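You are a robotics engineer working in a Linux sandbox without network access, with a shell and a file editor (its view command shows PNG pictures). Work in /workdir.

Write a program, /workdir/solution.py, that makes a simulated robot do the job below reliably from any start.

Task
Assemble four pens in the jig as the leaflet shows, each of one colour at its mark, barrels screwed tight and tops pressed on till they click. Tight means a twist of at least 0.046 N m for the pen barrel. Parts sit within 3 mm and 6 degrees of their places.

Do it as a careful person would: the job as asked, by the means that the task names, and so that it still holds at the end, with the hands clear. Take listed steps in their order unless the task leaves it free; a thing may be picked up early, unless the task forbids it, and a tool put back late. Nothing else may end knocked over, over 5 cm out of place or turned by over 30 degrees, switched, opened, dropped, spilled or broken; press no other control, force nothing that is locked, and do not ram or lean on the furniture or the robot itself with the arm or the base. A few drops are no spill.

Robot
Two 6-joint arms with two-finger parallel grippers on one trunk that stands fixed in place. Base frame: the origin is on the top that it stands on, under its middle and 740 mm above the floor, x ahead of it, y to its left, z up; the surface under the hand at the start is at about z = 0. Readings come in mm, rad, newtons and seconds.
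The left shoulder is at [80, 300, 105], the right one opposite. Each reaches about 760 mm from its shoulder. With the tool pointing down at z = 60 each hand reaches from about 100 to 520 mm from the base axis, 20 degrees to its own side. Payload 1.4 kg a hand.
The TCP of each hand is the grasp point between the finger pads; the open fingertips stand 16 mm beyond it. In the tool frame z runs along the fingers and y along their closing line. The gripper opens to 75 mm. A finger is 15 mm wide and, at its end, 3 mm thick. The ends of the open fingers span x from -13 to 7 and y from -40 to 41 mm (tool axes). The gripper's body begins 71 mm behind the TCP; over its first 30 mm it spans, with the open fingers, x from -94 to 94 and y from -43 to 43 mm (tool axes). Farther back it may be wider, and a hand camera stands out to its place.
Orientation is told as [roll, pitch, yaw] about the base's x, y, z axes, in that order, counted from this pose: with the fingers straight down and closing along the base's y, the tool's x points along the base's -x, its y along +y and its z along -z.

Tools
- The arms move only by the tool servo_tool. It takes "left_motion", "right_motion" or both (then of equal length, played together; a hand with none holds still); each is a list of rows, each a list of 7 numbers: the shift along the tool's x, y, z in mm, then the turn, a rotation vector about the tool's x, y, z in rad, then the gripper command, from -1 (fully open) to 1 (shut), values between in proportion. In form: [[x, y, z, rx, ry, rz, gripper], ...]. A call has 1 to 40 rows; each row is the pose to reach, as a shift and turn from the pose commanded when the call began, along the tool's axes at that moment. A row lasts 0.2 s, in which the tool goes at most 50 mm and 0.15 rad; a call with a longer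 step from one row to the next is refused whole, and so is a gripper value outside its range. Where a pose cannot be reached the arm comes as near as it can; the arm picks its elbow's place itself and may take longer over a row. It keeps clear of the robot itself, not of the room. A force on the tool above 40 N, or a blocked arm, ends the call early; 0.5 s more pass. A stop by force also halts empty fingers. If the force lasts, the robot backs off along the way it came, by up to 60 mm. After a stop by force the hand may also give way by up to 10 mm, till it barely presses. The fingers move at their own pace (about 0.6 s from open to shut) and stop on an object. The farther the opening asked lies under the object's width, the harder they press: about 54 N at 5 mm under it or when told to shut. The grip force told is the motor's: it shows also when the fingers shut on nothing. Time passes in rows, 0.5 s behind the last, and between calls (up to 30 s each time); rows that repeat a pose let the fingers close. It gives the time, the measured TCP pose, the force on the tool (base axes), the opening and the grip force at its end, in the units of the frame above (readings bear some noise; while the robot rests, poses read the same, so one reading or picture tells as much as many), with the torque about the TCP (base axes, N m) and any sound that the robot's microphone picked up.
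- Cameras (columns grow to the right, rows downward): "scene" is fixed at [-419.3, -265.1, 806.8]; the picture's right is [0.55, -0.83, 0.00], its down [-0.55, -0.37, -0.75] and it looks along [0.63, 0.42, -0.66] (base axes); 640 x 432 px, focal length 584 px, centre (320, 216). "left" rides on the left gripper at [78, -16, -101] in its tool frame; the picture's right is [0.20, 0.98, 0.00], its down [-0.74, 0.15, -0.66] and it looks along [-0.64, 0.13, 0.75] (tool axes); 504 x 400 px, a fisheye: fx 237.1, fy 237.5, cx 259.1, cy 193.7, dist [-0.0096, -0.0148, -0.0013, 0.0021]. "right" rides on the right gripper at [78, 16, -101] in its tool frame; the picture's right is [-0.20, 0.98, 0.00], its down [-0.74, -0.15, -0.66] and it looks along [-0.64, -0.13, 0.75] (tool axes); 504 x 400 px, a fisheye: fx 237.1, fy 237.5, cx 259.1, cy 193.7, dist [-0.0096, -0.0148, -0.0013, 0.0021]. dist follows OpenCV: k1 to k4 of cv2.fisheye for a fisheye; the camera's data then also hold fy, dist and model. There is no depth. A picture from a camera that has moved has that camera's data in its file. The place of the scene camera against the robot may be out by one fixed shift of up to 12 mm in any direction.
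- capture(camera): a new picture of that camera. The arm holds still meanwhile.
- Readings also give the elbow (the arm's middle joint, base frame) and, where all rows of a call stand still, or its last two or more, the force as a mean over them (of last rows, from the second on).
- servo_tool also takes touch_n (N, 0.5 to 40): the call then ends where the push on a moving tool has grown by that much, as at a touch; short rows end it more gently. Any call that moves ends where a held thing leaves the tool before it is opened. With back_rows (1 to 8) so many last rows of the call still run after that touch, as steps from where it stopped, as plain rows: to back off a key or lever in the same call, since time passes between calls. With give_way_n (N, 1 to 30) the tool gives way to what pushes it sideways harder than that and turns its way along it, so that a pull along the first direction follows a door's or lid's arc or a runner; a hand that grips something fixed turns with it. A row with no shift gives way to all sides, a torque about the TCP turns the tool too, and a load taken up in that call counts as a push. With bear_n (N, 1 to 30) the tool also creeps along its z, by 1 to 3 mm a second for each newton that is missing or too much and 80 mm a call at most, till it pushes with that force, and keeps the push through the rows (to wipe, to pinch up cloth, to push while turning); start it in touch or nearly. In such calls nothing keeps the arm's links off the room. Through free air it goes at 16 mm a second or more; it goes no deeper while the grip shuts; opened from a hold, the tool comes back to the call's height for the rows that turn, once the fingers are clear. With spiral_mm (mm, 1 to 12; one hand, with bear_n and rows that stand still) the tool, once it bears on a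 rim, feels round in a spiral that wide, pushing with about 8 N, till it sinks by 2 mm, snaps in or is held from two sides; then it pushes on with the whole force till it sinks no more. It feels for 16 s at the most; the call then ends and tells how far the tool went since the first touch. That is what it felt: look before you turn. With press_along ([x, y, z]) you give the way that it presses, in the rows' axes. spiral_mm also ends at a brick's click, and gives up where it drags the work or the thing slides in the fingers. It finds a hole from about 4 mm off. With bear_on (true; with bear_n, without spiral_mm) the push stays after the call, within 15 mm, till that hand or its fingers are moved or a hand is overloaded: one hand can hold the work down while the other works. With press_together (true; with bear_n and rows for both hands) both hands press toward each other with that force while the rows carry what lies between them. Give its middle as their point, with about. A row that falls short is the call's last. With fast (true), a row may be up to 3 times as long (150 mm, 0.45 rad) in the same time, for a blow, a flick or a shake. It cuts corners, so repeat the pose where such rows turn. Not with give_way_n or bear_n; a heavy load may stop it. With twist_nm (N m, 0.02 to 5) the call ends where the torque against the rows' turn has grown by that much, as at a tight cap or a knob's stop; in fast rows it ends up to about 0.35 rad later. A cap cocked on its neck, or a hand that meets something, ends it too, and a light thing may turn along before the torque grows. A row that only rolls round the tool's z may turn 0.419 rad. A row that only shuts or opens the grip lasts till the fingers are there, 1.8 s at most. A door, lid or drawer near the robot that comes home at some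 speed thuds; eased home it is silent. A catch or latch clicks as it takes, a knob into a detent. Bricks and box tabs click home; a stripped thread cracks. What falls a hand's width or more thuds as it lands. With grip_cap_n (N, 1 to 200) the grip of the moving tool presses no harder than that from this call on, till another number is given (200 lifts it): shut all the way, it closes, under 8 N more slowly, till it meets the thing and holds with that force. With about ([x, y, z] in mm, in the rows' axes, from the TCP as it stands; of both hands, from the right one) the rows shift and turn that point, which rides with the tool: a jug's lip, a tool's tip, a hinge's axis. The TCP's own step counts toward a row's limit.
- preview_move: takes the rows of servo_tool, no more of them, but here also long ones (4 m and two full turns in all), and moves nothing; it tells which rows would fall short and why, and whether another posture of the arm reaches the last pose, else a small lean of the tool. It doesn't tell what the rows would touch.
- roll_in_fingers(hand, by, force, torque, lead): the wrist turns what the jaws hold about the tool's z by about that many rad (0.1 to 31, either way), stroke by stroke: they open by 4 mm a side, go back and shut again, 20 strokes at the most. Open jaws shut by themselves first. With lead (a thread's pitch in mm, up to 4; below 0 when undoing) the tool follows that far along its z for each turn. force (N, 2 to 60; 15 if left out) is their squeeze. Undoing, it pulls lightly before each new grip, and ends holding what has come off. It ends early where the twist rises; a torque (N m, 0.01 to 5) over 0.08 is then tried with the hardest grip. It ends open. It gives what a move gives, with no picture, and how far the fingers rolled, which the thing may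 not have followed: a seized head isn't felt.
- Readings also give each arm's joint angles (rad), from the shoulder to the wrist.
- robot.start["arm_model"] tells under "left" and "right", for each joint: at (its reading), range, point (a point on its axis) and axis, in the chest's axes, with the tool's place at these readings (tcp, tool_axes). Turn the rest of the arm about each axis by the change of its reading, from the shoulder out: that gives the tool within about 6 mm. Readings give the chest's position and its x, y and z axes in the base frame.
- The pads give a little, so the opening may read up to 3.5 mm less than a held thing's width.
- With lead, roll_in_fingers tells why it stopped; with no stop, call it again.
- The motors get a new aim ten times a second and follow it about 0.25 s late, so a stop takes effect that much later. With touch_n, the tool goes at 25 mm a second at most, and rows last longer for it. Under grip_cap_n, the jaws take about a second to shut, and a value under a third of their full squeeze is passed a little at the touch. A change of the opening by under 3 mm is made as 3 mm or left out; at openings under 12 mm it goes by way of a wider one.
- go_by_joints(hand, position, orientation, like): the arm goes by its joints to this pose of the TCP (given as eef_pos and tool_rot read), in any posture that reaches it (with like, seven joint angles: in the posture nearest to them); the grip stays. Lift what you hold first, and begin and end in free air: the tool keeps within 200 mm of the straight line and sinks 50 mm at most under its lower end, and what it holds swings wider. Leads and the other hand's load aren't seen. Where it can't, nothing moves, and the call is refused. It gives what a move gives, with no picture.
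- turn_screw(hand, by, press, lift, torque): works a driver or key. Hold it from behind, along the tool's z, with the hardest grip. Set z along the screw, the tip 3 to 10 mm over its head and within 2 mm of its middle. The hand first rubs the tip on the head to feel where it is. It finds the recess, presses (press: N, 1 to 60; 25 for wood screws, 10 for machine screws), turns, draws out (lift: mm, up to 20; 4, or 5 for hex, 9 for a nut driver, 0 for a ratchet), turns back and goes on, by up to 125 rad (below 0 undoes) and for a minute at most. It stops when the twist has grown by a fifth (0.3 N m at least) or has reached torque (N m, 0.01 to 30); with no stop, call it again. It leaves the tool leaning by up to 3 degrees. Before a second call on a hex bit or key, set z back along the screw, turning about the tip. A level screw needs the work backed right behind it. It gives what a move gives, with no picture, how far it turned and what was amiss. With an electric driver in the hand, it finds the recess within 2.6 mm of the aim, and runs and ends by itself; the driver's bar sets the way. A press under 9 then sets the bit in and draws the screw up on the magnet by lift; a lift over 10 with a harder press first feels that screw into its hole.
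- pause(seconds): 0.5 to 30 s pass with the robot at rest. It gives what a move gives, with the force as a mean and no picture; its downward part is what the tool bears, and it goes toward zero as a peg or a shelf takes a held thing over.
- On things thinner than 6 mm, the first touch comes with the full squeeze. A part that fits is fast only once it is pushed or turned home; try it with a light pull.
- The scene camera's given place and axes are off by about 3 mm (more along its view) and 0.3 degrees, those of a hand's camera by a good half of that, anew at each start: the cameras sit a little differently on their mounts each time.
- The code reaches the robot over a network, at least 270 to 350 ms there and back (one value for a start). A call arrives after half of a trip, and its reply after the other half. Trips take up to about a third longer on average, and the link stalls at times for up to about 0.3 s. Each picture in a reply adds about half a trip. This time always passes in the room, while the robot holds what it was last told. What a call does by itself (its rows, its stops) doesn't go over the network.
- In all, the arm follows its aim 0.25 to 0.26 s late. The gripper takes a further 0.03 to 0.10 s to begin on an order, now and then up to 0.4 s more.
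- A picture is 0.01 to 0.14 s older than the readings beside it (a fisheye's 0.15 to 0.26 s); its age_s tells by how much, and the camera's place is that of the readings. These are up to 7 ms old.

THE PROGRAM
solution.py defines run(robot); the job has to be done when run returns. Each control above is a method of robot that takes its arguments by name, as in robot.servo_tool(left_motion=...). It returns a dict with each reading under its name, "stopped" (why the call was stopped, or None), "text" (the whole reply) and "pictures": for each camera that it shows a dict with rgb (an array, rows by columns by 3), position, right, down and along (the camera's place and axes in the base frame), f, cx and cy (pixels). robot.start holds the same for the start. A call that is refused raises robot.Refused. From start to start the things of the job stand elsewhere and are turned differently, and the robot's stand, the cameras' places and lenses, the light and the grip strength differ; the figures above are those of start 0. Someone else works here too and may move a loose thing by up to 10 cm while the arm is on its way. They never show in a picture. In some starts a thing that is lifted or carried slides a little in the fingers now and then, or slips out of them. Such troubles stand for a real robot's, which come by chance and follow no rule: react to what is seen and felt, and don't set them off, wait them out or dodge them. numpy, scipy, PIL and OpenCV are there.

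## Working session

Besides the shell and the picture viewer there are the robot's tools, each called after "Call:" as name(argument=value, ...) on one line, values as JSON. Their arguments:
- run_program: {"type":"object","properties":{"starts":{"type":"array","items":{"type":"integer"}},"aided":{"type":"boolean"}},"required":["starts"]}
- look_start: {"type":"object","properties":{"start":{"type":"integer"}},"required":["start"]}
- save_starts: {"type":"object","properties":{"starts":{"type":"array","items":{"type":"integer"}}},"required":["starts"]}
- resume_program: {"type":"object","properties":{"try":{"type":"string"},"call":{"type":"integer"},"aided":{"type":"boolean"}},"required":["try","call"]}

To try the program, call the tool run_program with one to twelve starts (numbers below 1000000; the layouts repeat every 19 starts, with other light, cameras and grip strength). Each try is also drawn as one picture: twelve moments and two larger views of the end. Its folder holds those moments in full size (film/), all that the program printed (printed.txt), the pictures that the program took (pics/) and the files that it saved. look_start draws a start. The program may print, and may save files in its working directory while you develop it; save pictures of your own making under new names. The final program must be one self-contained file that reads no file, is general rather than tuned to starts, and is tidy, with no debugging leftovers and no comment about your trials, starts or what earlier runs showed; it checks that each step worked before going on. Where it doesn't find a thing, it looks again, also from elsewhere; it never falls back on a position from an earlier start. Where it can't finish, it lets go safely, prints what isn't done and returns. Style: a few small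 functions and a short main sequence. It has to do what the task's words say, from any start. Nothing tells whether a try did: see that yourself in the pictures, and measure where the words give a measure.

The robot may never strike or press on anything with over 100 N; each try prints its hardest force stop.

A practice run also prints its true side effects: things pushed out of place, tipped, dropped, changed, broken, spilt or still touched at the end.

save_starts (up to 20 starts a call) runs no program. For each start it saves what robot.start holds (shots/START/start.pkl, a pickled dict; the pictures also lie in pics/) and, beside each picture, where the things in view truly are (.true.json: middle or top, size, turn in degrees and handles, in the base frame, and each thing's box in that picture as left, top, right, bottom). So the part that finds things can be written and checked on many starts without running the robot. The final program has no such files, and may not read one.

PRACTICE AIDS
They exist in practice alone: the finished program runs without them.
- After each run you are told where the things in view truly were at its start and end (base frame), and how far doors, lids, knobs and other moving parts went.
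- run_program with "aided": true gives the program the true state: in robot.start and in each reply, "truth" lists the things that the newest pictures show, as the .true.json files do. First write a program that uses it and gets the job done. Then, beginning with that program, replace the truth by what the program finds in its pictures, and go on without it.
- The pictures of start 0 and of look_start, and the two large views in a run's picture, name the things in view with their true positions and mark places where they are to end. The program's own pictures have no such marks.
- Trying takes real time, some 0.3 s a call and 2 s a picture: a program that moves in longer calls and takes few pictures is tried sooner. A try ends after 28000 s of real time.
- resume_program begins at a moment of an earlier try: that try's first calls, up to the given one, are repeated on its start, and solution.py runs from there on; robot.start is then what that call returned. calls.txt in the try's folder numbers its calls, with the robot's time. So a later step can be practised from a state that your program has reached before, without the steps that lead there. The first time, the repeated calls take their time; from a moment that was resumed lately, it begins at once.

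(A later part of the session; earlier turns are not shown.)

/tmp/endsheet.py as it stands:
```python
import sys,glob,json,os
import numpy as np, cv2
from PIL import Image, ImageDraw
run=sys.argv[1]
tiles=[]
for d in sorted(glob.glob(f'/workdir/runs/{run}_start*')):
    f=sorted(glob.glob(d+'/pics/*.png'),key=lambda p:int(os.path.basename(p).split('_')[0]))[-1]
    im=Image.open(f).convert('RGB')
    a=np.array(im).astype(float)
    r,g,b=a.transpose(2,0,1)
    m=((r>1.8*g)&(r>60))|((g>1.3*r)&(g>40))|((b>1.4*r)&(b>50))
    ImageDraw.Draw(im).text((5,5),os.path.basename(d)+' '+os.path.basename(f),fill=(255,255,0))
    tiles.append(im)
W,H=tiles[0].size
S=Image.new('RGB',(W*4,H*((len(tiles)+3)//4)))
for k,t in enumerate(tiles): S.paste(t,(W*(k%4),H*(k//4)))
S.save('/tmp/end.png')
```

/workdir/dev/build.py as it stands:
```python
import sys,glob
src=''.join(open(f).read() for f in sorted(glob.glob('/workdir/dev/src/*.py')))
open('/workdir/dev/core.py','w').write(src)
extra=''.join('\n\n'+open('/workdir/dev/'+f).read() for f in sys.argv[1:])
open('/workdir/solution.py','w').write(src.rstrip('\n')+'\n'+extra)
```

```bash
cd /workdir/dev && python3 build.py && cp -r src src_045 && cp /workdir/solution.py solution_045.py && wc -l /workdir/solution.py && diff solution_040.py solution_045.py; python3 -m pyflakes /workdir/solution.py 2>&1 | head
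```

```text
1531 /workdir/solution.py
1072a1073,1077
> def miss(bench, arm, part, height):
>     """How far the held part's nose is beside its pen's axis at a height."""
>     return (nose(arm, part) - on_axis(bench, part.colour, height)[:3, 3]) * (1, 1, 0)
> 
> 
1075,1077d1079
<     def miss():
<         return norm((nose(arm, part) - on_axis(bench, part.colour, mouth)[:3, 3])[:2])
< 
1081c1083
<             if miss() < 1.1:
---
>             if norm(miss(bench, arm, part, mouth)) < 1.1:
1085c1087
<         if miss() < 1.4 + 0.3 * tries:
---
>         if norm(miss(bench, arm, part, mouth)) < 1.4 + 0.3 * tries:
1090c1092
< def lower(bench, arm, part, height, pace, **manner):
---
> def lower(bench, arm, part, height, pace, aside=(0, 0, 0), **manner):
1092c1094
<     arm.move(arm.line(carrying(bench, arm, part, height), pace), **manner)
---
>     arm.move(arm.line(frame(aside) @ carrying(bench, arm, part, height), pace), **manner)
1107,1109c1109,1113
<     """Eases the nose into what lies at a height, and tells whether it went in."""
<     def sinks():
<         return lower(bench, arm, part, mouth - 9, 1.5) < mouth - RECIPES[part.kind].slack
---
>     """Eases the nose into what lies at a height, and tells whether it went in.
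> 
>     A refill's point could slide off the narrow rim if rubbed on it, so it comes down anew, aimed against its drift."""
>     def sinks(aside=(0, 0, 0)):
>         return lower(bench, arm, part, mouth - 9, 1.5, aside) < mouth - RECIPES[part.kind].slack
1112c1116,1121
<     if not sinks():
---
>     sunk, drift = sinks(), miss(bench, arm, part, mouth)
>     if part.kind == "refill" and (not sunk or norm(drift) > 3.5):
>         lower(bench, arm, part, mouth + 7, 3)
>         line_up(bench, arm, part, mouth)
>         return sinks(-drift / 2) and norm(miss(bench, arm, part, mouth)) < 3.5
>     if not sunk:
1114,1115c1123
<         return sinks()
<     return True
---
>     return sunk or sinks()
python3.13: No module named pyflakes
```

Call:
run_program(starts=[612,613,614,615,616,617,618,619,620,621,622,623])

```text
start 612: the program ran to its end; ended at 2676 s after 853 calls; force stops 0; side effects: none; picture: runs/045_start612/film.png
truly, at the start (base frame, mm): pen grip middle [355.0, 155.0, 33.0], turned -90.0 degrees; ink refill middle [304.0, 214.0, 52.0], turned -90.0 degrees; pen grip middle [255.0, 155.0, 33.0], turned -80.0 degrees; ink refill middle [404.0, 214.0, 52.0], turned -90.0 degrees; pen grip middle [405.0, 155.0, 33.0], turned -70.0 degrees; ink refill middle [254.0, 214.0, 52.0], turned -90.0 degrees; pen grip middle [305.0, 155.0, 33.0], turned -60.0 degrees; ink refill middle [354.0, 214.0, 52.0], turned -90.0 degrees; pen barrel middle [405.0, -210.0, 38.0], turned -90.0 degrees; pen top middle [255.0, -282.0, 42.0], turned -90.0 degrees; pen barrel middle [305.0, -210.0, 38.0], turned -90.0 degrees; pen top middle [355.0, -282.0, 42.0], turned -90.0 degrees; pen barrel middle [355.0, -210.0, 38.0], turned -90.0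 degrees; pen top middle [305.0, -282.0, 42.0], turned -90.0 degrees; pen barrel middle [255.0, -210.0, 38.0], turned -90.0 degrees; pen top middle [405.0, -282.0, 42.0], turned -90.0 degrees
truly, at the end (base frame, mm): pen grip middle [280.0, 54.0, 34.0], turned -90.0 degrees; pen grip middle [280.0, -2.0, 34.0], turned -90.0 degrees; pen grip middle [280.0, -58.0, 34.0], turned -90.0 degrees; pen grip middle [280.0, -114.0, 34.0], turned -88.0 degrees; pen barrel middle [280.0, 54.0, 91.0], turned -63.0 degrees; pen top middle [280.0, 52.0, 124.0], turned -91.0 degrees; pen barrel middle [280.0, -2.0, 91.0], turned -84.0 degrees; pen top middle [280.0, -4.0, 124.0], turned -90.0 degrees; pen barrel middle [280.0, -58.0, 91.0], turned -94.0 degrees; pen top middle [280.0, -60.0, 124.0], turned -90.0 degrees; pen barrel middle [280.0, -114.0, 91.0], turned -90.0 degrees; pen top middle [280.0, -116.0, 124.0], turned -91.0 degrees; large thumb nut middle [270.0, 380.0, 16.0], turned 90.0 degrees; large thumb nut middle [330.0, 380.0, 16.0], turned 90.0 degrees; leaflet middle [574.0, -142.0, 133.0], turned -82.0 degrees; clamp bar middle [460.0, 600.0, 22.0], turned -90.0 degrees
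red top: its pen leans
All four pens are assembled.

start 613: the program ran to its end; ended at 2362 s after 766 calls; force stops 0; side effects: none; picture: runs/045_start613/film.png
truly, at the start (base frame, mm): pen grip middle [355.0, 155.0, 33.0], turned -90.0 degrees; ink refill middle [304.0, 214.0, 52.0], turned -90.0 degrees; pen grip middle [255.0, 155.0, 33.0], turned -80.0 degrees; ink refill middle [404.0, 214.0, 52.0], turned -90.0 degrees; pen grip middle [405.0, 155.0, 33.0], turned -70.0 degrees; ink refill middle [254.0, 214.0, 52.0], turned -90.0 degrees; pen grip middle [305.0, 155.0, 33.0], turned -60.0 degrees; ink refill middle [354.0, 214.0, 52.0], turned -90.0 degrees; pen barrel middle [405.0, -210.0, 38.0], turned -90.0 degrees; pen top middle [255.0, -282.0, 42.0], turned -90.0 degrees; pen barrel middle [305.0, -210.0, 38.0], turned -90.0 degrees; pen top middle [355.0, -282.0, 42.0], turned -90.0 degrees; pen barrel middle [355.0, -210.0, 38.0], turned -90.0 degrees; pen top middle [305.0, -282.0, 42.0], turned -90.0 degrees; pen barrel middle [255.0, -210.0, 38.0], turned -90.0 degrees; pen top middle [405.0, -282.0, 42.0], turned -90.0 degrees
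truly, at the end (base frame, mm): pen grip middle [280.0, 54.0, 34.0], turned -150.0 degrees; pen grip middle [280.0, -2.0, 34.0], turned -90.0 degrees; pen grip middle [280.0, -58.0, 34.0], turned -90.0 degrees; pen grip middle [280.0, -114.0, 34.0], turned -89.0 degrees; pen barrel middle [280.0, 54.0, 91.0], turned -75.0 degrees; pen top middle [280.0, 52.0, 124.0], turned -90.0 degrees; pen barrel middle [280.0, -2.0, 91.0], turned -67.0 degrees; pen top middle [280.0, -4.0, 124.0], turned -91.0 degrees; pen barrel middle [280.0, -58.0, 91.0], turned -93.0 degrees; pen top middle [280.0, -60.0, 124.0], turned -90.0 degrees; pen barrel middle [280.0, -114.0, 91.0], turned -82.0 degrees; pen top middle [280.0, -116.0, 124.0], turned -90.0 degrees; large thumb nut middle [270.0, 380.0, 16.0], turned 90.0 degrees; large thumb nut middle [330.0, 380.0, 16.0], turned 90.0 degrees; leaflet middle [573.0, -60.0, 133.0], turned -100.0 degrees; clamp bar middle [460.0, 600.0, 22.0], turned -90.0 degrees
black top: it is not where it was seen
black top: found again; which way its clip points is not known
All four pens are assembled.

start 614: the program ran to its end; ended at 2560 s after 817 calls; force stops 0; side effects: none; picture: runs/045_start614/film.png
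truly, at the start (base frame, mm): pen grip middle [355.0, 305.0, 33.0], turned -90.0 degrees; ink refill middle [304.0, 364.0, 52.0], turned -90.0 degrees; pen grip middle [255.0, 305.0, 33.0], turned -80.0 degrees; ink refill middle [404.0, 364.0, 52.0], turned -90.0 degrees; pen grip middle [405.0, 305.0, 33.0], turned -70.0 degrees; ink refill middle [254.0, 364.0, 52.0], turned -90.0 degrees; pen grip middle [305.0, 305.0, 33.0], turned -60.0 degrees; ink refill middle [354.0, 364.0, 52.0], turned -90.0 degrees; pen barrel middle [405.0, -60.0, 38.0], turned -90.0 degrees; pen top middle [255.0, -132.0, 42.0], turned -90.0 degrees; pen barrel middle [305.0, -60.0, 38.0], turned -90.0 degrees; pen top middle [355.0, -132.0, 42.0], turned -90.0 degrees; pen barrel middle [355.0, -60.0, 38.0], turned -90.0 degrees; pen top middle [305.0, -132.0, 42.0], turned -90.0 degrees; pen barrel middle [255.0, -60.0, 38.0], turned -90.0 degrees; pen top middle [405.0, -132.0, 42.0], turned -90.0 degrees
truly, at the end (base frame, mm): pen grip middle [280.0, 204.0, 34.0], turned -88.0 degrees; pen grip middle [280.0, 148.0, 34.0], turned -90.0 degrees; pen grip middle [280.0, 92.0, 34.0], turned -90.0 degrees; pen grip middle [280.0, 36.0, 34.0], turned -91.0 degrees; pen barrel middle [280.0, 204.0, 91.0], turned -74.0 degrees; pen top middle [280.0, 202.0, 124.0], turned -90.0 degrees; pen barrel middle [280.0, 148.0, 91.0], turned -87.0 degrees; pen top middle [280.0, 146.0, 124.0], turned -91.0 degrees; pen barrel middle [280.0, 92.0, 91.0], turned -71.0 degrees; pen top middle [280.0, 90.0, 124.0], turned -91.0 degrees; pen barrel middle [280.0, 35.0, 91.0], turned -86.0 degrees; pen top middle [280.0, 33.0, 124.0], turned -91.0 degrees; leaflet middle [598.0, 157.0,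 133.0], turned -94.0 degrees
All four pens are assembled.

start 615: the program ran to its end; ended at 2354 s after 773 calls; force stops 0; side effects: none; picture: runs/045_start615/film.png
truly, at the start (base frame, mm): pen grip middle [305.0, 205.0, 33.0], turned -90.0 degrees; ink refill middle [254.0, 264.0, 52.0], turned -90.0 degrees; ink refill middle [354.0, 264.0, 52.0], turned -90.0 degrees; pen grip middle [355.0, 205.0, 33.0], turned -70.0 degrees; pen grip middle [255.0, 205.0, 33.0], turned -60.0 degrees; ink refill middle [304.0, 264.0, 52.0], turned -90.0 degrees; pen barrel middle [355.0, -160.0, 38.0], turned -90.0 degrees; pen barrel middle [255.0, -160.0, 38.0], turned -90.0 degrees; pen top middle [305.0, -232.0, 42.0], turned -90.0 degrees; pen barrel middle [305.0, -160.0, 38.0], turned -90.0 degrees; pen top middle [255.0, -232.0, 42.0], turned -90.0 degrees; pen barrel middle [205.0, -160.0, 38.0], turned -90.0 degrees; pen top middle [355.0, -232.0, 42.0], turned -90.0 degrees; large thumb nut middle [280.0, 430.0, 16.0], turned 90.0 degrees; large thumb nut middle [220.0, 430.0, 16.0], turned 90.0 degrees; leaflet middle [538.0, 14.0, 133.0], turned -82.0 degrees
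truly, at the end (base frame, mm): pen grip middle [230.0, 104.0, 34.0], turned -90.0 degrees; pen grip middle [230.0, 48.0, 34.0], turned -30.0 degrees; pen grip middle [230.0, -8.0, 34.0], turned -90.0 degrees; pen grip middle [230.0, -64.0, 34.0], turned -90.0 degrees; pen barrel middle [230.0, 103.0, 91.0], turned -64.0 degrees; pen top middle [231.0, 101.0, 124.0], turned -90.0 degrees; pen barrel middle [230.0, 48.0, 91.0], turned -66.0 degrees; pen top middle [230.0, 46.0, 124.0], turned -89.0 degrees; pen barrel middle [230.0, -8.0, 91.0], turned -80.0 degrees; pen top middle [230.0, -10.0, 124.0], turned -90.0 degrees; pen barrel middle [230.0, -64.0, 91.0], turned -77.0 degrees; pen top middle [230.0, -66.0, 124.0], turned -91.0 degrees; large thumb nut middle [220.0, 430.0, 16.0], turned 90.0 degrees; large thumb nut middle [280.0, 430.0, 16.0], turned 90.0 degrees; leaflet middle [538.0, 14.0, 133.0], turned -82.0 degrees; clamp bar middle [410.0, 650.0, 22.0], turned -90.0 degrees
All four pens are assembled.

start 616: the program ran to its end; ended at 2700 s after 884 calls; force stops 0; side effects: none; picture: runs/045_start616/film.png
truly, at the start (base frame, mm): pen grip middle [355.0, 155.0, 33.0], turned -90.0 degrees; ink refill middle [304.0, 214.0, 52.0], turned -90.0 degrees; pen grip middle [255.0, 155.0, 33.0], turned -80.0 degrees; ink refill middle [404.0, 214.0, 52.0], turned -90.0 degrees; pen grip middle [405.0, 155.0, 33.0], turned -70.0 degrees; ink refill middle [254.0, 214.0, 52.0], turned -90.0 degrees; pen grip middle [305.0, 155.0, 33.0], turned -60.0 degrees; ink refill middle [354.0, 214.0, 52.0], turned -90.0 degrees; pen barrel middle [405.0, -210.0, 38.0], turned -90.0 degrees; pen top middle [255.0, -282.0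, 42.0], turned -90.0 degrees; pen barrel middle [305.0, -210.0, 38.0], turned -90.0 degrees; pen top middle [355.0, -282.0, 42.0], turned -90.0 degrees; pen barrel middle [355.0, -210.0, 38.0], turned -90.0 degrees; pen top middle [305.0, -282.0, 42.0], turned -90.0 degrees; pen barrel middle [255.0, -210.0, 38.0], turned -90.0 degrees; pen top middle [405.0, -282.0, 42.0], turned -90.0 degrees
truly, at the end (base frame, mm): pen grip middle [280.0, 54.0, 34.0], turned -150.0 degrees; pen grip middle [280.0, -2.0, 34.0], turned -90.0 degrees; pen grip middle [280.0, -58.0, 34.0], turned -90.0 degrees; pen grip middle [280.0, -114.0, 34.0], turned -90.0 degrees; pen barrel middle [280.0, 54.0, 91.0], turned -75.0 degrees; pen top middle [280.0, 52.0, 124.0], turned -90.0 degrees; pen barrel middle [280.0, -2.0, 91.0], turned -87.0 degrees; pen top middle [280.0, -4.0, 124.0], turned -90.0 degrees; pen barrel middle [280.0, -58.0, 91.0], turned -85.0 degrees; pen top middle [280.0, -60.0, 124.0], turned -90.0 degrees; pen barrel middle [280.0, -114.0, 91.0], turned -96.0 degrees; pen top middle [280.0, -116.0, 124.0], turned -91.0 degrees; large thumb nut middle [270.0, 380.0, 16.0], turned 90.0 degrees; large thumb nut middle [330.0, 380.0, 16.0], turned 90.0 degrees; leaflet middle [560.0, -34.0, 133.0], turned -94.0 degrees; clamp bar middle [460.0, 600.0, 22.0], turned -90.0 degrees
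red top: its pen leans
All four pens are assembled.

start 617: the program ran to its end; ended at 2352 s after 767 calls; force stops 0; side effects: none; picture: runs/045_start617/film.png
truly, at the start (base frame, mm): pen grip middle [305.0, 205.0, 33.0], turned -90.0 degrees; ink refill middle [254.0, 264.0, 52.0], turned -90.0 degrees; pen grip middle [205.0, 205.0, 33.0], turned -80.0 degrees; ink refill middle [354.0, 264.0, 52.0], turned -90.0 degrees; pen grip middle [355.0, 205.0, 33.0], turned -70.0 degrees; ink refill middle [204.0, 264.0, 52.0], turned -90.0 degrees; pen grip middle [255.0, 205.0, 33.0], turned -60.0 degrees; ink refill middle [304.0, 264.0, 52.0], turned -90.0 degrees; pen barrel middle [355.0, -160.0, 38.0], turned -90.0 degrees; pen top middle [205.0, -232.0, 42.0], turned -90.0 degrees; pen barrel middle [255.0, -160.0, 38.0], turned -90.0 degrees; pen top middle [305.0, -232.0, 42.0], turned -90.0 degrees; pen barrel middle [305.0, -160.0, 38.0], turned -90.0 degrees; pen top middle [255.0, -232.0, 42.0], turned -90.0 degrees; pen barrel middle [205.0, -160.0, 38.0], turned -90.0 degrees; pen top middle [355.0, -232.0, 42.0], turned -90.0 degrees
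truly, at the end (base frame, mm): pen grip middle [230.0, 104.0, 34.0], turned -90.0 degrees; pen grip middle [230.0, 48.0, 34.0], turned -30.0 degrees; pen grip middle [230.0, -8.0, 34.0], turned -91.0 degrees; pen grip middle [230.0, -64.0, 34.0], turned -89.0 degrees; pen barrel middle [230.0, 104.0, 91.0], turned -52.0 degrees; pen top middle [230.0, 102.0, 124.0], turned -91.0 degrees; pen barrel middle [230.0, 48.0, 91.0], turned -66.0 degrees; pen top middle [230.0, 46.0, 124.0], turned -91.0 degrees; pen barrel middle [230.0, -8.0, 91.0], turned -82.0 degrees; pen top middle [230.0, -10.0, 124.0], turned -90.0 degrees; pen barrel middle [230.0, -64.0, 91.0], turned -68.0 degrees; pen top middle [230.0, -66.0, 124.0], turned -91.0 degrees; large thumb nut middle [280.0, 430.0, 16.0], turned 90.0 degrees; large thumb nut middle [220.0, 430.0, 16.0], turned 90.0 degrees; leaflet middle [527.0, 5.0, 133.0], turned -89.0 degrees; clamp bar middle [410.0, 650.0, 22.0], turned -90.0 degrees
All four pens are assembled.

start 618: the program ran to its end; ended at 2348 s after 762 calls; force stops 0; side effects: none; picture: runs/045_start618/film.png
truly, at the start (base frame, mm): pen grip middle [255.0, 205.0, 33.0], turned -90.0 degrees; ink refill middle [204.0, 264.0, 52.0], turned -90.0 degrees; pen grip middle [155.0, 205.0, 33.0], turned -80.0 degrees; ink refill middle [304.0, 264.0, 52.0], turned -90.0 degrees; pen grip middle [305.0, 205.0, 33.0], turned -70.0 degrees; ink refill middle [154.0, 264.0, 52.0], turned -90.0 degrees; pen grip middle [205.0, 205.0, 33.0], turned -60.0 degrees; ink refill middle [254.0, 264.0, 52.0], turned -90.0 degrees; pen barrel middle [305.0, -160.0, 38.0], turned -90.0 degrees; pen top middle [155.0, -232.0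, 42.0], turned -90.0 degrees; pen barrel middle [205.0, -160.0, 38.0], turned -90.0 degrees; pen top middle [255.0, -232.0, 42.0], turned -90.0 degrees; pen barrel middle [255.0, -160.0, 38.0], turned -90.0 degrees; pen top middle [205.0, -232.0, 42.0], turned -90.0 degrees; pen barrel middle [155.0, -160.0, 38.0], turned -90.0 degrees; pen top middle [305.0, -232.0, 42.0], turned -90.0 degrees
truly, at the end (base frame, mm): pen grip middle [180.0, 104.0, 34.0], turned -90.0 degrees; pen grip middle [180.0, 48.0, 34.0], turned -30.0 degrees; pen grip middle [180.0, -8.0, 34.0], turned -88.0 degrees; pen grip middle [180.0, -64.0, 34.0], turned -27.0 degrees; pen barrel middle [180.0, 103.0, 91.0], turned -47.0 degrees; pen top middle [180.0, 101.0, 124.0], turned -90.0 degrees; pen barrel middle [180.0, 48.0, 91.0], turned -50.0 degrees; pen top middle [180.0, 46.0, 124.0], turned -90.0 degrees; pen barrel middle [180.0, -8.0, 91.0], turned -73.0 degrees; pen top middle [180.0, -10.0, 124.0], turned -91.0 degrees; pen barrel middle [180.0, -64.0, 91.0], turned -57.0 degrees; pen top middle [180.0, -66.0, 124.0], turned -90.0 degrees; large thumb nut middle [230.0, 430.0, 16.0], turned 90.0 degrees; large thumb nut middle [170.0, 430.0, 16.0], turned 90.0 degrees; leaflet middle [482.0, 7.0, 133.0], turned -93.0 degrees; clamp bar middle [360.0, 650.0, 22.0], turned -90.0 degrees
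All four pens are assembled.

start 619: the program ran to its end; ended at 2481 s after 808 calls; force stops 0; side effects: none; picture: runs/045_start619/film.png
truly, at the start (base frame, mm): pen grip middle [305.0, 205.0, 33.0], turned -90.0 degrees; ink refill middle [254.0, 264.0, 52.0], turned -90.0 degrees; ink refill middle [354.0, 264.0, 52.0], turned -90.0 degrees; pen grip middle [355.0, 205.0, 33.0], turned -70.0 degrees; pen grip middle [255.0, 205.0, 33.0], turned -60.0 degrees; ink refill middle [304.0, 264.0, 52.0], turned -90.0 degrees; pen barrel middle [355.0, -160.0, 38.0], turned -90.0 degrees; pen barrel middle [255.0, -160.0, 38.0], turned -90.0 degrees; pen top middle [305.0, -232.0, 42.0], turned -90.0 degrees; pen barrel middle [305.0, -160.0, 38.0], turned -90.0 degrees; pen top middle [255.0, -232.0, 42.0], turned -90.0 degrees; pen top middle [355.0, -232.0, 42.0], turned -90.0 degrees; large thumb nut middle [280.0, 430.0, 16.0], turned 90.0 degrees; large thumb nut middle [220.0, 430.0, 16.0], turned 90.0 degrees; leaflet middle [525.0, 79.0, 133.0], turned -90.0 degrees; clamp bar middle [410.0, 650.0, 22.0], turned -90.0 degrees
truly, at the end (base frame, mm): pen grip middle [230.0, 104.0, 34.0], turned -90.0 degrees; pen grip middle [230.0, 48.0, 34.0], turned -30.0 degrees; pen grip middle [230.0, -8.0, 34.0], turned -90.0 degrees; pen grip middle [230.0, -64.0, 34.0], turned -90.0 degrees; pen barrel middle [230.0, 104.0, 91.0], turned -52.0 degrees; pen top middle [230.0, 102.0, 124.0], turned -90.0 degrees; pen barrel middle [230.0, 48.0, 91.0], turned -74.0 degrees; pen top middle [230.0, 46.0, 124.0], turned -91.0 degrees; pen barrel middle [230.0, -9.0, 91.0], turned -82.0 degrees; pen top middle [230.0, -11.0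, 124.0], turned -90.0 degrees; pen barrel middle [230.0, -64.0, 91.0], turned -87.0 degrees; pen top middle [230.0, -66.0, 124.0], turned -90.0 degrees; large thumb nut middle [220.0, 430.0, 16.0], turned 90.0 degrees; large thumb nut middle [280.0, 430.0, 16.0], turned 90.0 degrees; leaflet middle [525.0, 79.0, 133.0], turned -90.0 degrees; clamp bar middle [410.0, 650.0, 22.0], turned -90.0 degrees
All four pens are assembled.

start 620: the program ran to its end; ended at 2519 s after 814 calls; force stops 0; side effects: none; picture: runs/045_start620/film.png
truly, at the start (base frame, mm): pen grip middle [355.0, 205.0, 33.0], turned -90.0 degrees; ink refill middle [304.0, 264.0, 52.0], turned -90.0 degrees; pen grip middle [255.0, 205.0, 33.0], turned -80.0 degrees; ink refill middle [404.0, 264.0, 52.0], turned -90.0 degrees; pen grip middle [405.0, 205.0, 33.0], turned -70.0 degrees; ink refill middle [254.0, 264.0, 52.0], turned -90.0 degrees; pen grip middle [305.0, 205.0, 33.0], turned -60.0 degrees; ink refill middle [354.0, 264.0, 52.0], turned -90.0 degrees; pen barrel middle [405.0, -160.0, 38.0], turned -90.0 degrees; pen top middle [255.0, -232.0, 42.0], turned -90.0 degrees; pen barrel middle [305.0, -160.0, 38.0], turned -90.0 degrees; pen top middle [355.0, -232.0, 42.0], turned -90.0 degrees; pen barrel middle [355.0, -160.0, 38.0], turned -90.0 degrees; pen top middle [305.0, -232.0, 42.0], turned -90.0 degrees; pen barrel middle [255.0, -160.0, 38.0], turned -90.0 degrees; pen top middle [405.0, -232.0, 42.0], turned -90.0 degrees
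truly, at the end (base frame, mm): pen grip middle [280.0, 104.0, 34.0], turned -150.0 degrees; pen grip middle [280.0, 48.0, 34.0], turned -90.0 degrees; pen grip middle [280.0, -8.0, 34.0], turned -90.0 degrees; pen grip middle [280.0, -64.0, 34.0], turned -90.0 degrees; pen barrel middle [280.0, 104.0, 91.0], turned -73.0 degrees; pen top middle [280.0, 102.0, 124.0], turned -90.0 degrees; pen barrel middle [280.0, 48.0, 91.0], turned -65.0 degrees; pen top middle [280.0, 46.0, 124.0], turned -91.0 degrees; pen barrel middle [280.0, -8.0, 91.0], turned -78.0 degrees; pen top middle [280.0, -10.0, 124.0], turned -90.0 degrees; pen barrel middle [280.0, -64.0, 91.0], turned -85.0 degrees; pen top middle [280.0, -66.0, 124.0], turned -90.0 degrees; large thumb nut middle [270.0, 430.0, 16.0], turned 90.0 degrees; large thumb nut middle [330.0, 430.0, 16.0], turned 90.0 degrees; leaflet middle [568.0, -50.0, 133.0], turned -96.0 degrees
All four pens are assembled.

start 621: the program ran to its end; ended at 2413 s after 791 calls; force stops 0; side effects: none; picture: runs/045_start621/film.png
truly, at the start (base frame, mm): pen grip middle [305.0, 255.0, 33.0], turned -90.0 degrees; ink refill middle [254.0, 314.0, 52.0], turned -90.0 degrees; pen grip middle [205.0, 255.0, 33.0], turned -80.0 degrees; ink refill middle [354.0, 314.0, 52.0], turned -90.0 degrees; pen grip middle [355.0, 255.0, 33.0], turned -70.0 degrees; ink refill middle [204.0, 314.0, 52.0], turned -90.0 degrees; pen grip middle [255.0, 255.0, 33.0], turned -60.0 degrees; ink refill middle [304.0, 314.0, 52.0], turned -90.0 degrees; pen barrel middle [355.0, -110.0, 38.0], turned -90.0 degrees; pen top middle [205.0, -182.0, 42.0], turned -90.0 degrees; pen barrel middle [255.0, -110.0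, 38.0], turned -90.0 degrees; pen top middle [305.0, -182.0, 42.0], turned -90.0 degrees; pen barrel middle [305.0, -110.0, 38.0], turned -90.0 degrees; pen top middle [255.0, -182.0, 42.0], turned -90.0 degrees; pen barrel middle [205.0, -110.0, 38.0], turned -90.0 degrees; pen top middle [355.0, -182.0, 42.0], turned -90.0 degrees
truly, at the end (base frame, mm): pen grip middle [230.0, 154.0, 34.0], turned -90.0 degrees; pen grip middle [230.0, 98.0, 34.0], turned -30.0 degrees; pen grip middle [230.0, 42.0, 34.0], turned -90.0 degrees; pen grip middle [230.0, -14.0, 34.0], turned -90.0 degrees; pen barrel middle [230.0, 154.0, 91.0], turned -99.0 degrees; pen top middle [230.0, 152.0, 124.0], turned -90.0 degrees; pen barrel middle [230.0, 98.0, 91.0], turned -100.0 degrees; pen top middle [230.0, 96.0, 124.0], turned -90.0 degrees; pen barrel middle [230.0, 42.0, 91.0], turned -67.0 degrees; pen top middle [230.0, 40.0, 124.0], turned -91.0 degrees; pen barrel middle [230.0, -14.0, 91.0], turned -64.0 degrees; pen top middle [230.0, -16.0, 124.0], turned -91.0 degrees; large thumb nut middle [220.0, 480.0, 16.0], turned 90.0 degrees; large thumb nut middle [280.0, 480.0, 16.0], turned 90.0 degrees; leaflet middle [525.0, 137.0, 133.0], turned -93.0 degrees
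All four pens are assembled.

start 622: the program ran to its end; ended at 2556 s after 833 calls; force stops 0; side effects: none; picture: runs/045_start622/film.png
truly, at the start (base frame, mm): pen grip middle [305.0, 205.0, 33.0], turned -90.0 degrees; ink refill middle [254.0, 264.0, 52.0], turned -90.0 degrees; pen grip middle [205.0, 205.0, 33.0], turned -80.0 degrees; ink refill middle [354.0, 264.0, 52.0], turned -90.0 degrees; pen grip middle [355.0, 205.0, 33.0], turned -70.0 degrees; ink refill middle [204.0, 264.0, 52.0], turned -90.0 degrees; pen grip middle [255.0, 205.0, 33.0], turned -60.0 degrees; ink refill middle [304.0, 264.0, 52.0], turned -90.0 degrees; pen barrel middle [355.0, -160.0, 38.0], turned -90.0 degrees; pen top middle [205.0, -232.0, 42.0], turned -90.0 degrees; pen barrel middle [255.0, -160.0, 38.0], turned -90.0 degrees; pen top middle [305.0, -232.0, 42.0], turned -90.0 degrees; pen barrel middle [305.0, -160.0, 38.0], turned -90.0 degrees; pen top middle [255.0, -232.0, 42.0], turned -90.0 degrees; pen barrel middle [205.0, -160.0, 38.0], turned -90.0 degrees; pen top middle [355.0, -232.0, 42.0], turned -90.0 degrees
truly, at the end (base frame, mm): pen grip middle [230.0, 104.0, 34.0], turned -90.0 degrees; pen grip middle [230.0, 48.0, 34.0], turned -30.0 degrees; pen grip middle [230.0, -8.0, 34.0], turned -90.0 degrees; pen grip middle [230.0, -64.0, 34.0], turned -90.0 degrees; pen barrel middle [230.0, 104.0, 91.0], turned -54.0 degrees; pen top middle [230.0, 102.0, 124.0], turned -89.0 degrees; pen barrel middle [230.0, 48.0, 91.0], turned -67.0 degrees; pen top middle [231.0, 46.0, 124.0], turned -90.0 degrees; pen barrel middle [230.0, -8.0, 91.0], turned -62.0 degrees; pen top middle [230.0, -10.0, 124.0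], turned -91.0 degrees; pen barrel middle [230.0, -64.0, 91.0], turned -78.0 degrees; pen top middle [230.0, -66.0, 124.0], turned -90.0 degrees; large thumb nut middle [220.0, 430.0, 16.0], turned 90.0 degrees; large thumb nut middle [280.0, 430.0, 16.0], turned 90.0 degrees; leaflet middle [529.0, -8.0, 133.0], turned -92.0 degrees; clamp bar middle [410.0, 650.0, 22.0], turned -90.0 degrees
All four pens are assembled.

start 623: the program ran to its end; ended at 2452 s after 787 calls; force stops 0; side effects: none; picture: runs/045_start623/film.png
truly, at the start (base frame, mm): pen grip middle [355.0, 155.0, 33.0], turned -90.0 degrees; ink refill middle [304.0, 214.0, 52.0], turned -90.0 degrees; pen grip middle [255.0, 155.0, 33.0], turned -80.0 degrees; ink refill middle [404.0, 214.0, 52.0], turned -90.0 degrees; pen grip middle [405.0, 155.0, 33.0], turned -70.0 degrees; ink refill middle [254.0, 214.0, 52.0], turned -90.0 degrees; pen grip middle [305.0, 155.0, 33.0], turned -60.0 degrees; ink refill middle [354.0, 214.0, 52.0], turned -90.0 degrees; pen barrel middle [405.0, -210.0, 38.0], turned -90.0 degrees; pen top middle [255.0, -282.0, 42.0], turned -90.0 degrees; pen barrel middle [305.0, -210.0, 38.0], turned -90.0 degrees; pen top middle [355.0, -282.0, 42.0], turned -90.0 degrees; pen barrel middle [355.0, -210.0, 38.0], turned -90.0 degrees; pen top middle [305.0, -282.0, 42.0], turned -90.0 degrees; pen barrel middle [255.0, -210.0, 38.0], turned -90.0 degrees; pen top middle [405.0, -282.0, 42.0], turned -90.0 degrees
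truly, at the end (base frame, mm): pen grip middle [280.0, 54.0, 34.0], turned -150.0 degrees; pen grip middle [280.0, -2.0, 34.0], turned -89.0 degrees; pen grip middle [280.0, -58.0, 34.0], turned -90.0 degrees; pen grip middle [280.0, -114.0, 34.0], turned -89.0 degrees; pen barrel middle [280.0, 54.0, 91.0], turned -80.0 degrees; pen top middle [280.0, 52.0, 124.0], turned -90.0 degrees; pen barrel middle [280.0, -2.0, 91.0], turned -75.0 degrees; pen top middle [280.0, -4.0, 124.0], turned -92.0 degrees; pen barrel middle [280.0, -58.0, 91.0], turned -76.0 degrees; pen top middle [280.0, -60.0, 124.0], turned -90.0 degrees; pen barrel middle [280.0, -114.0, 91.0], turned -81.0 degrees; pen top middle [280.0, -116.0, 124.0], turned -90.0 degrees; large thumb nut middle [330.0, 380.0, 16.0], turned 90.0 degrees; leaflet middle [601.0, 71.0, 133.0], turned -90.0 degrees; clamp bar middle [460.0, 600.0, 22.0], turned -90.0 degrees
All four pens are assembled.
```

```bash
cd /workdir/dev && python3 /tmp/endsheet.py 045; ls /workdir/runs/045_start613 | head; cat /workdir/runs/045_start613/printed.txt; ls /workdir/runs/045_start613/pics | wc -l; tail -90 /workdir/runs/045_start613/calls.txt | cut -c1-200
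```

```text
calls.txt
film
film.png
pics
printed.txt
solution.py
black top: it is not where it was seen
black top: found again; which way its clip points is not known
All four pens are assembled.
486
677 2117.3 s servo_tool
678 2117.7 s capture
679 2118.3 s capture
680 2120.7 s servo_tool
681 2123.8 s servo_tool
682 2126.6 s servo_tool
683 2132.7 s servo_tool
684 2134.5 s servo_tool
685 2136.6 s servo_tool
686 2137.0 s capture
687 2137.6 s capture
688 2140.8 s servo_tool
689 2145.3 s servo_tool
690 2147.8 s servo_tool
691 2148.3 s capture
692 2156.0 s servo_tool
693 2156.4 s capture
694 2160.0 s servo_tool
695 2163.1 s servo_tool
696 2168.8 s servo_tool
697 2172.4 s servo_tool
698 2172.9 s capture
699 2175.4 s servo_tool
700 2175.7 s capture
701 2178.3 s servo_tool
702 2178.7 s capture
703 2181.6 s servo_tool
704 2185.3 s servo_tool
705 2192.8 s servo_tool
706 2195.3 s servo_tool
707 2195.8 s capture
708 2203.4 s servo_tool
709 2203.7 s capture
710 2205.9 s servo_tool
711 2209.0 s servo_tool
712 2211.6 s servo_tool
713 2214.4 s servo_tool
714 2216.9 s servo_tool
715 2221.0 s servo_tool
716 2222.7 s servo_tool
717 2226.2 s servo_tool
718 2226.6 s capture
719 2227.3 s capture
720 2234.8 s servo_tool
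721 2237.7 s servo_tool
722 2243.8 s servo_tool
723 2244.2 s capture
724 2244.8 s capture
725 2249.6 s servo_tool
726 2252.3 s servo_tool
727 2254.8 s servo_tool
728 2257.2 s servo_tool
729 2259.7 s servo_tool
730 2265.8 s servo_tool
731 2271.9 s servo_tool
732 2278.0 s servo_tool
733 2284.1 s servo_tool
734 2285.6 s servo_tool
735 2287.7 s servo_tool
736 2288.1 s capture
737 2288.7 s capture
738 2293.5 s servo_tool
739 2295.8 s servo_tool
740 2297.3 s servo_tool
741 2297.7 s capture
742 2298.3 s capture
743 2306.2 s servo_tool
744 2306.6 s capture
745 2307.2 s capture
746 2314.0 s servo_tool
747 2314.4 s capture
748 2315.0 s capture
749 2321.9 s servo_tool
750 2322.4 s capture
751 2323.1 s capture
752 2330.0 s servo_tool
753 2330.4 s capture
754 2330.9 s capture
755 2333.2 s servo_tool
756 2336.2 s servo_tool
757 2338.8 s servo_tool
758 2344.9 s servo_tool
759 2346.4 s servo_tool
760 2348.5 s servo_tool
761 2348.8 s capture
762 2349.4 s capture
763 2351.7 s servo_tool
764 2355.3 s servo_tool
765 2357.1 s servo_tool
766 2361.6 s servo_tool
```

View /tmp/end.png

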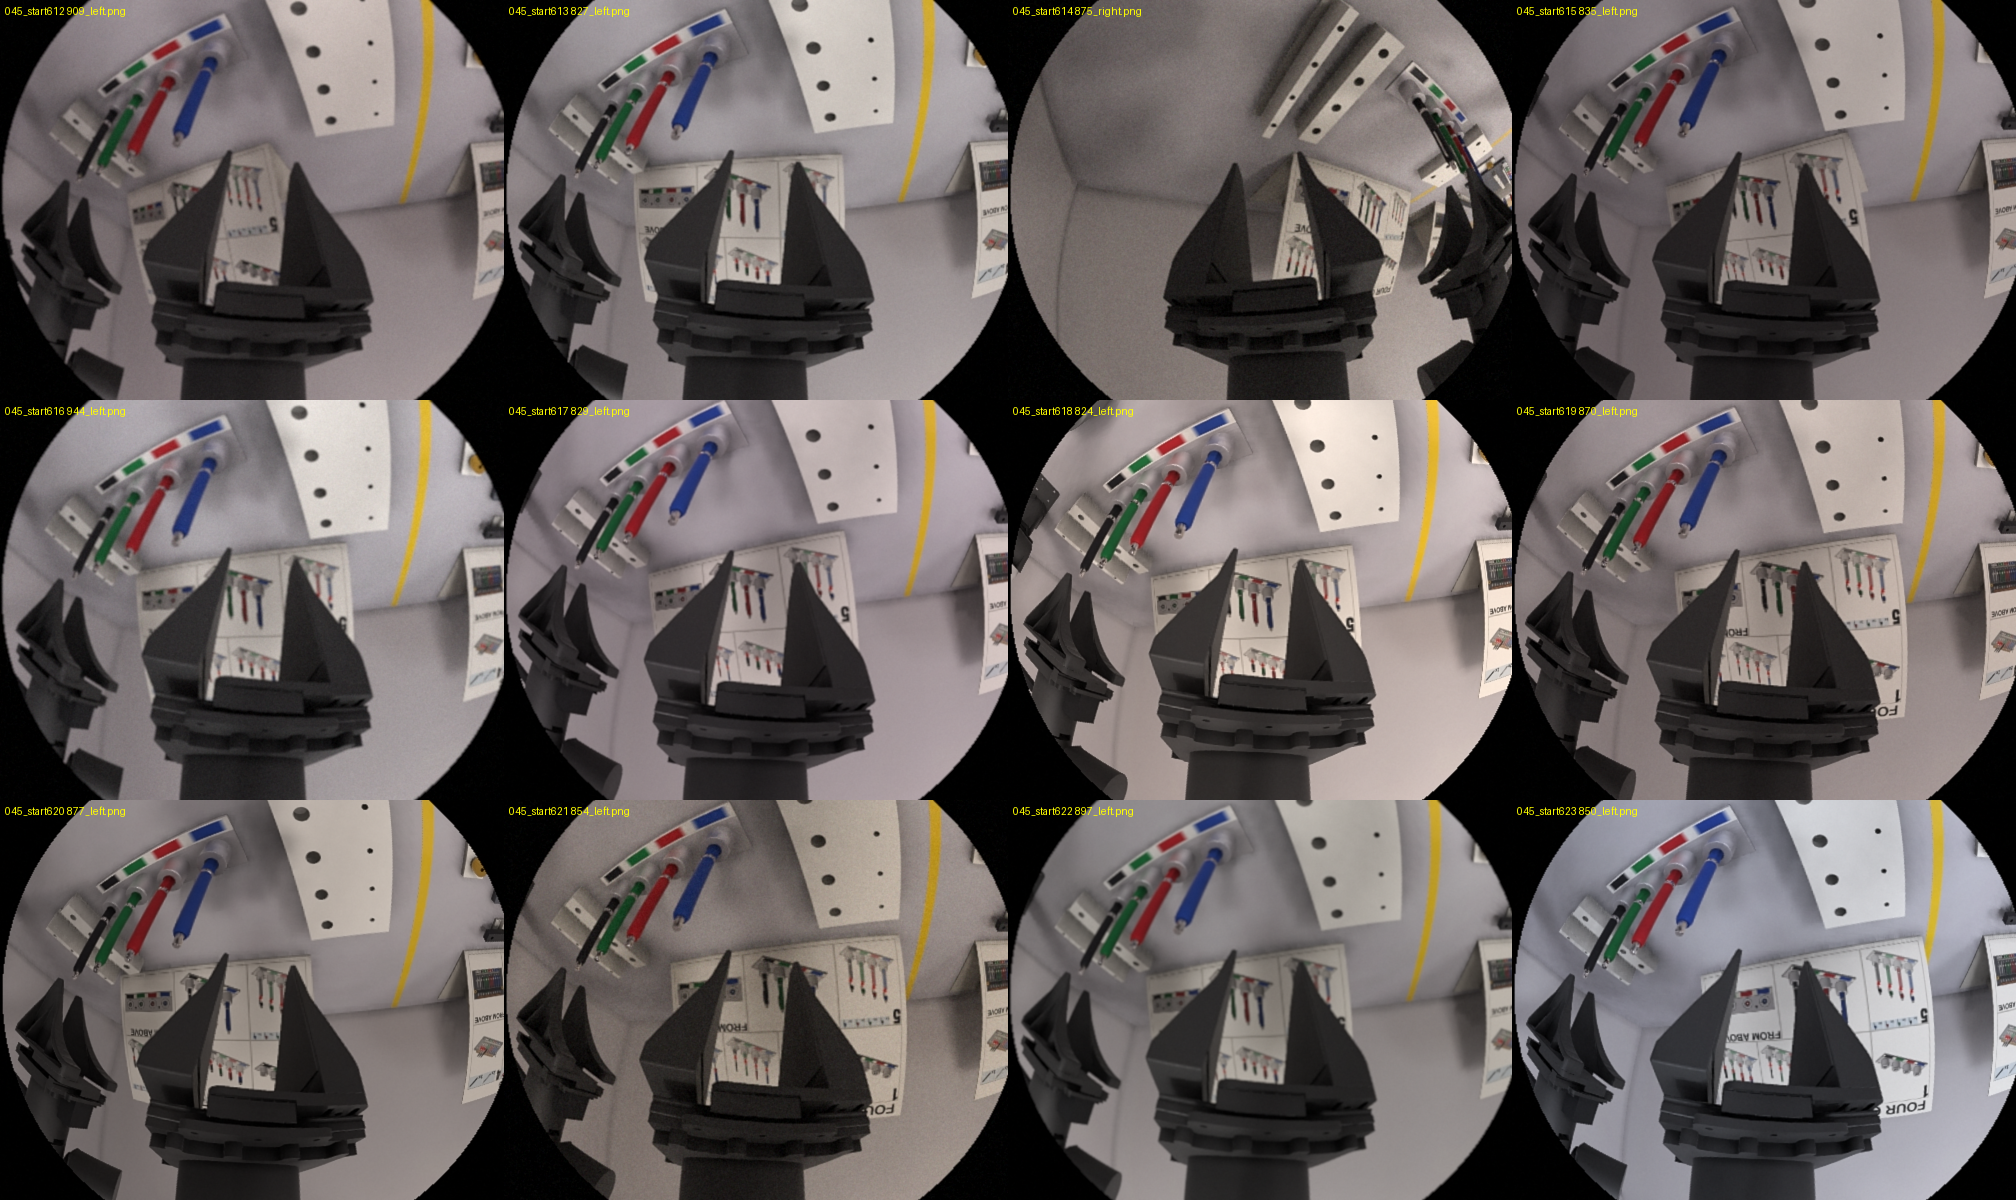

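```bash
cd /workdir/runs/045_start613; ls pics | grep png | tail -50 | tr '\n' ' '; echo; grep -n "not where it was seen" -B40 -A25 /workdir/solution.py | sed -n 1,140p
```

```text
678_left.png 685_right.png 686_left.png 690_right.png 692_right.png 694_right.png 696_right.png 705_right.png 706_left.png 711_right.png 712_left.png 715_right.png 716_left.png 718_right.png 719_left.png 730_right.png 731_left.png 735_right.png 736_left.png 738_right.png 739_left.png 741_right.png 742_left.png 749_right.png 750_left.png 754_right.png 757_right.png 762_right.png 764_right.png 766_right.png 771_right.png 773_right.png 782_right.png 783_left.png 787_right.png 788_left.png 801_right.png 802_left.png 806_right.png 807_left.png 809_right.png 810_left.png 812_right.png 813_left.png 815_right.png 816_left.png 818_right.png 819_left.png 826_right.png 827_left.png 
974-
975-    def gets_away(arm, grasp):
976-        return arm.margin(arm.raised(grasp, bench.clearance(arm) + recipe.pinch - 10)) > 0.03
977-
978-    def choices(arm, heading):
979-        for tilt in np.arange(0.1, 0.85, 0.04):
980-            hold = PINCH @ inv(attitude(heading * (part.kind == "top"), tilt)) @ frame(-Z * recipe.pinch)
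981-            grasp = turned(start, hold, heading, recipe.symmetry) @ inv(hold)
982-            end = carrying(bench, arm, part, recipe.summit + recipe.nose + HOVER, hold)
983-            cramp = max(0.09 - min(map(arm.margin, (grasp, frame(35 * Z) @ grasp, end))), 0)
984-            if cramp < 0.05 and bench.has_room(grasp, AJAR, part) and gets_away(arm, grasp):
985-                far = max(norm(pose[:2, 3] - arm.pivots[0, :2]) for pose in (grasp, end))
986-                yield tilt + far / 500 + 20 * cramp, frame(-apply(start, Z * recipe.pinch)) @ grasp
987-                if not cramp:
988-                    return
989-
990-    plans = []
991-    for arm, (rank, inward) in itertools.product(bench.arms, enumerate(recipe.headings)):
992-        if start[1, 3] * arm.outward > -CROSSING:
993-            best = sorted(choices(arm, -arm.outward * inward), key=first)[:1]
994-            plans += [(cost + 0.15 * rank, arm, grasp) for cost, grasp in best]
995-    if not plans:
996-        raise Trouble("it is out of reach")
997-    return [plan[1:] for plan in sorted(plans, key=first)]
998-
999-
1000-def approach(bench, arm, part, grasp, pinch, opening=AJAR):
1001-    """Brings the open fingers round a part. grasp is the tool's pose about the point to pinch."""
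1002-    def goal():
1003-        return frame(part.point(pinch)) @ grasp
1004-
1005-    seated = part in bench.pens[part.colour]
1006-    loose = [] if seated else [play_at_rest(part, 1)]
1007-    slack = np.array((2.5, 1.5, 2.5) if lies(part) else (1.7, 0.35, 1.5))
1008-    arm.opening = opening
1009-    bench.go(arm, arm.raised(goal(), goal()[2, 3] + 35))
1010-    for tries in range(11):
1011-        bench.look([arm, bench.other(arm)] if seated else [arm], part.colour, loose)
1012-        if bench.support[part] < 5:
1013-            part.missing = not seated
1014:            raise Trouble("it is not where it was seen")
1015-        if (abs(apply(inv(arm.pose), goal()[:3, 3])) < slack + tries ** 2 / 200).all():
1016-            return
1017-        arm.settle(arm.line(goal(), 6))
1018-    raise Trouble("the hand does not come to rest at it")
1019-
1020-
1021-def check_hold(arm, part):
1022-    if abs(arm.width - RECIPES[part.kind].width) > 2:
1023-        part.missing, arm.held = arm.held is part, None
1024-        raise Trouble("it is not in the fingers")
1025-
1026-
1027-def take(arm, part, force):
1028-    """Shuts the fingers on a part; on a top softly at first, as a knock from one finger would turn its clip."""
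1029-    arm.hold = inv(arm.pose) @ part.pose
1030-    arm.hold[1, 3] -= apply(arm.hold, Z * RECIPES[part.kind].pinch)[1]
1031-    if part.kind == "top":
1032-        arm.grip(RECIPES["top"].width + 5)
1033-        arm.grip(0, 3.5)
1034-    arm.grip(0, force)
1035-    check_hold(arm, part)
1036-
1037-
1038-def let_go(arm):
1039-    arm.grip(AJAR)
```

```bash
cd /workdir/runs/045_start613; python3 - <<'E'
from PIL import Image, ImageDraw
import glob,os
fs=sorted(glob.glob('pics/*.png'))[-48:-18]
W,H=400,317
sheet=Image.new('RGB',(W*5,H*6))
for i,f in enumerate(fs):
    im=Image.open(f).convert('RGB').resize((W,H))
    ImageDraw.Draw(im).text((4,4),os.path.basename(f),fill=(255,255,0))
    sheet.paste(im,((i%5)*W,(i//5)*H))
sheet.save('/tmp/s613.png')
E
```

```text
(no output)
```

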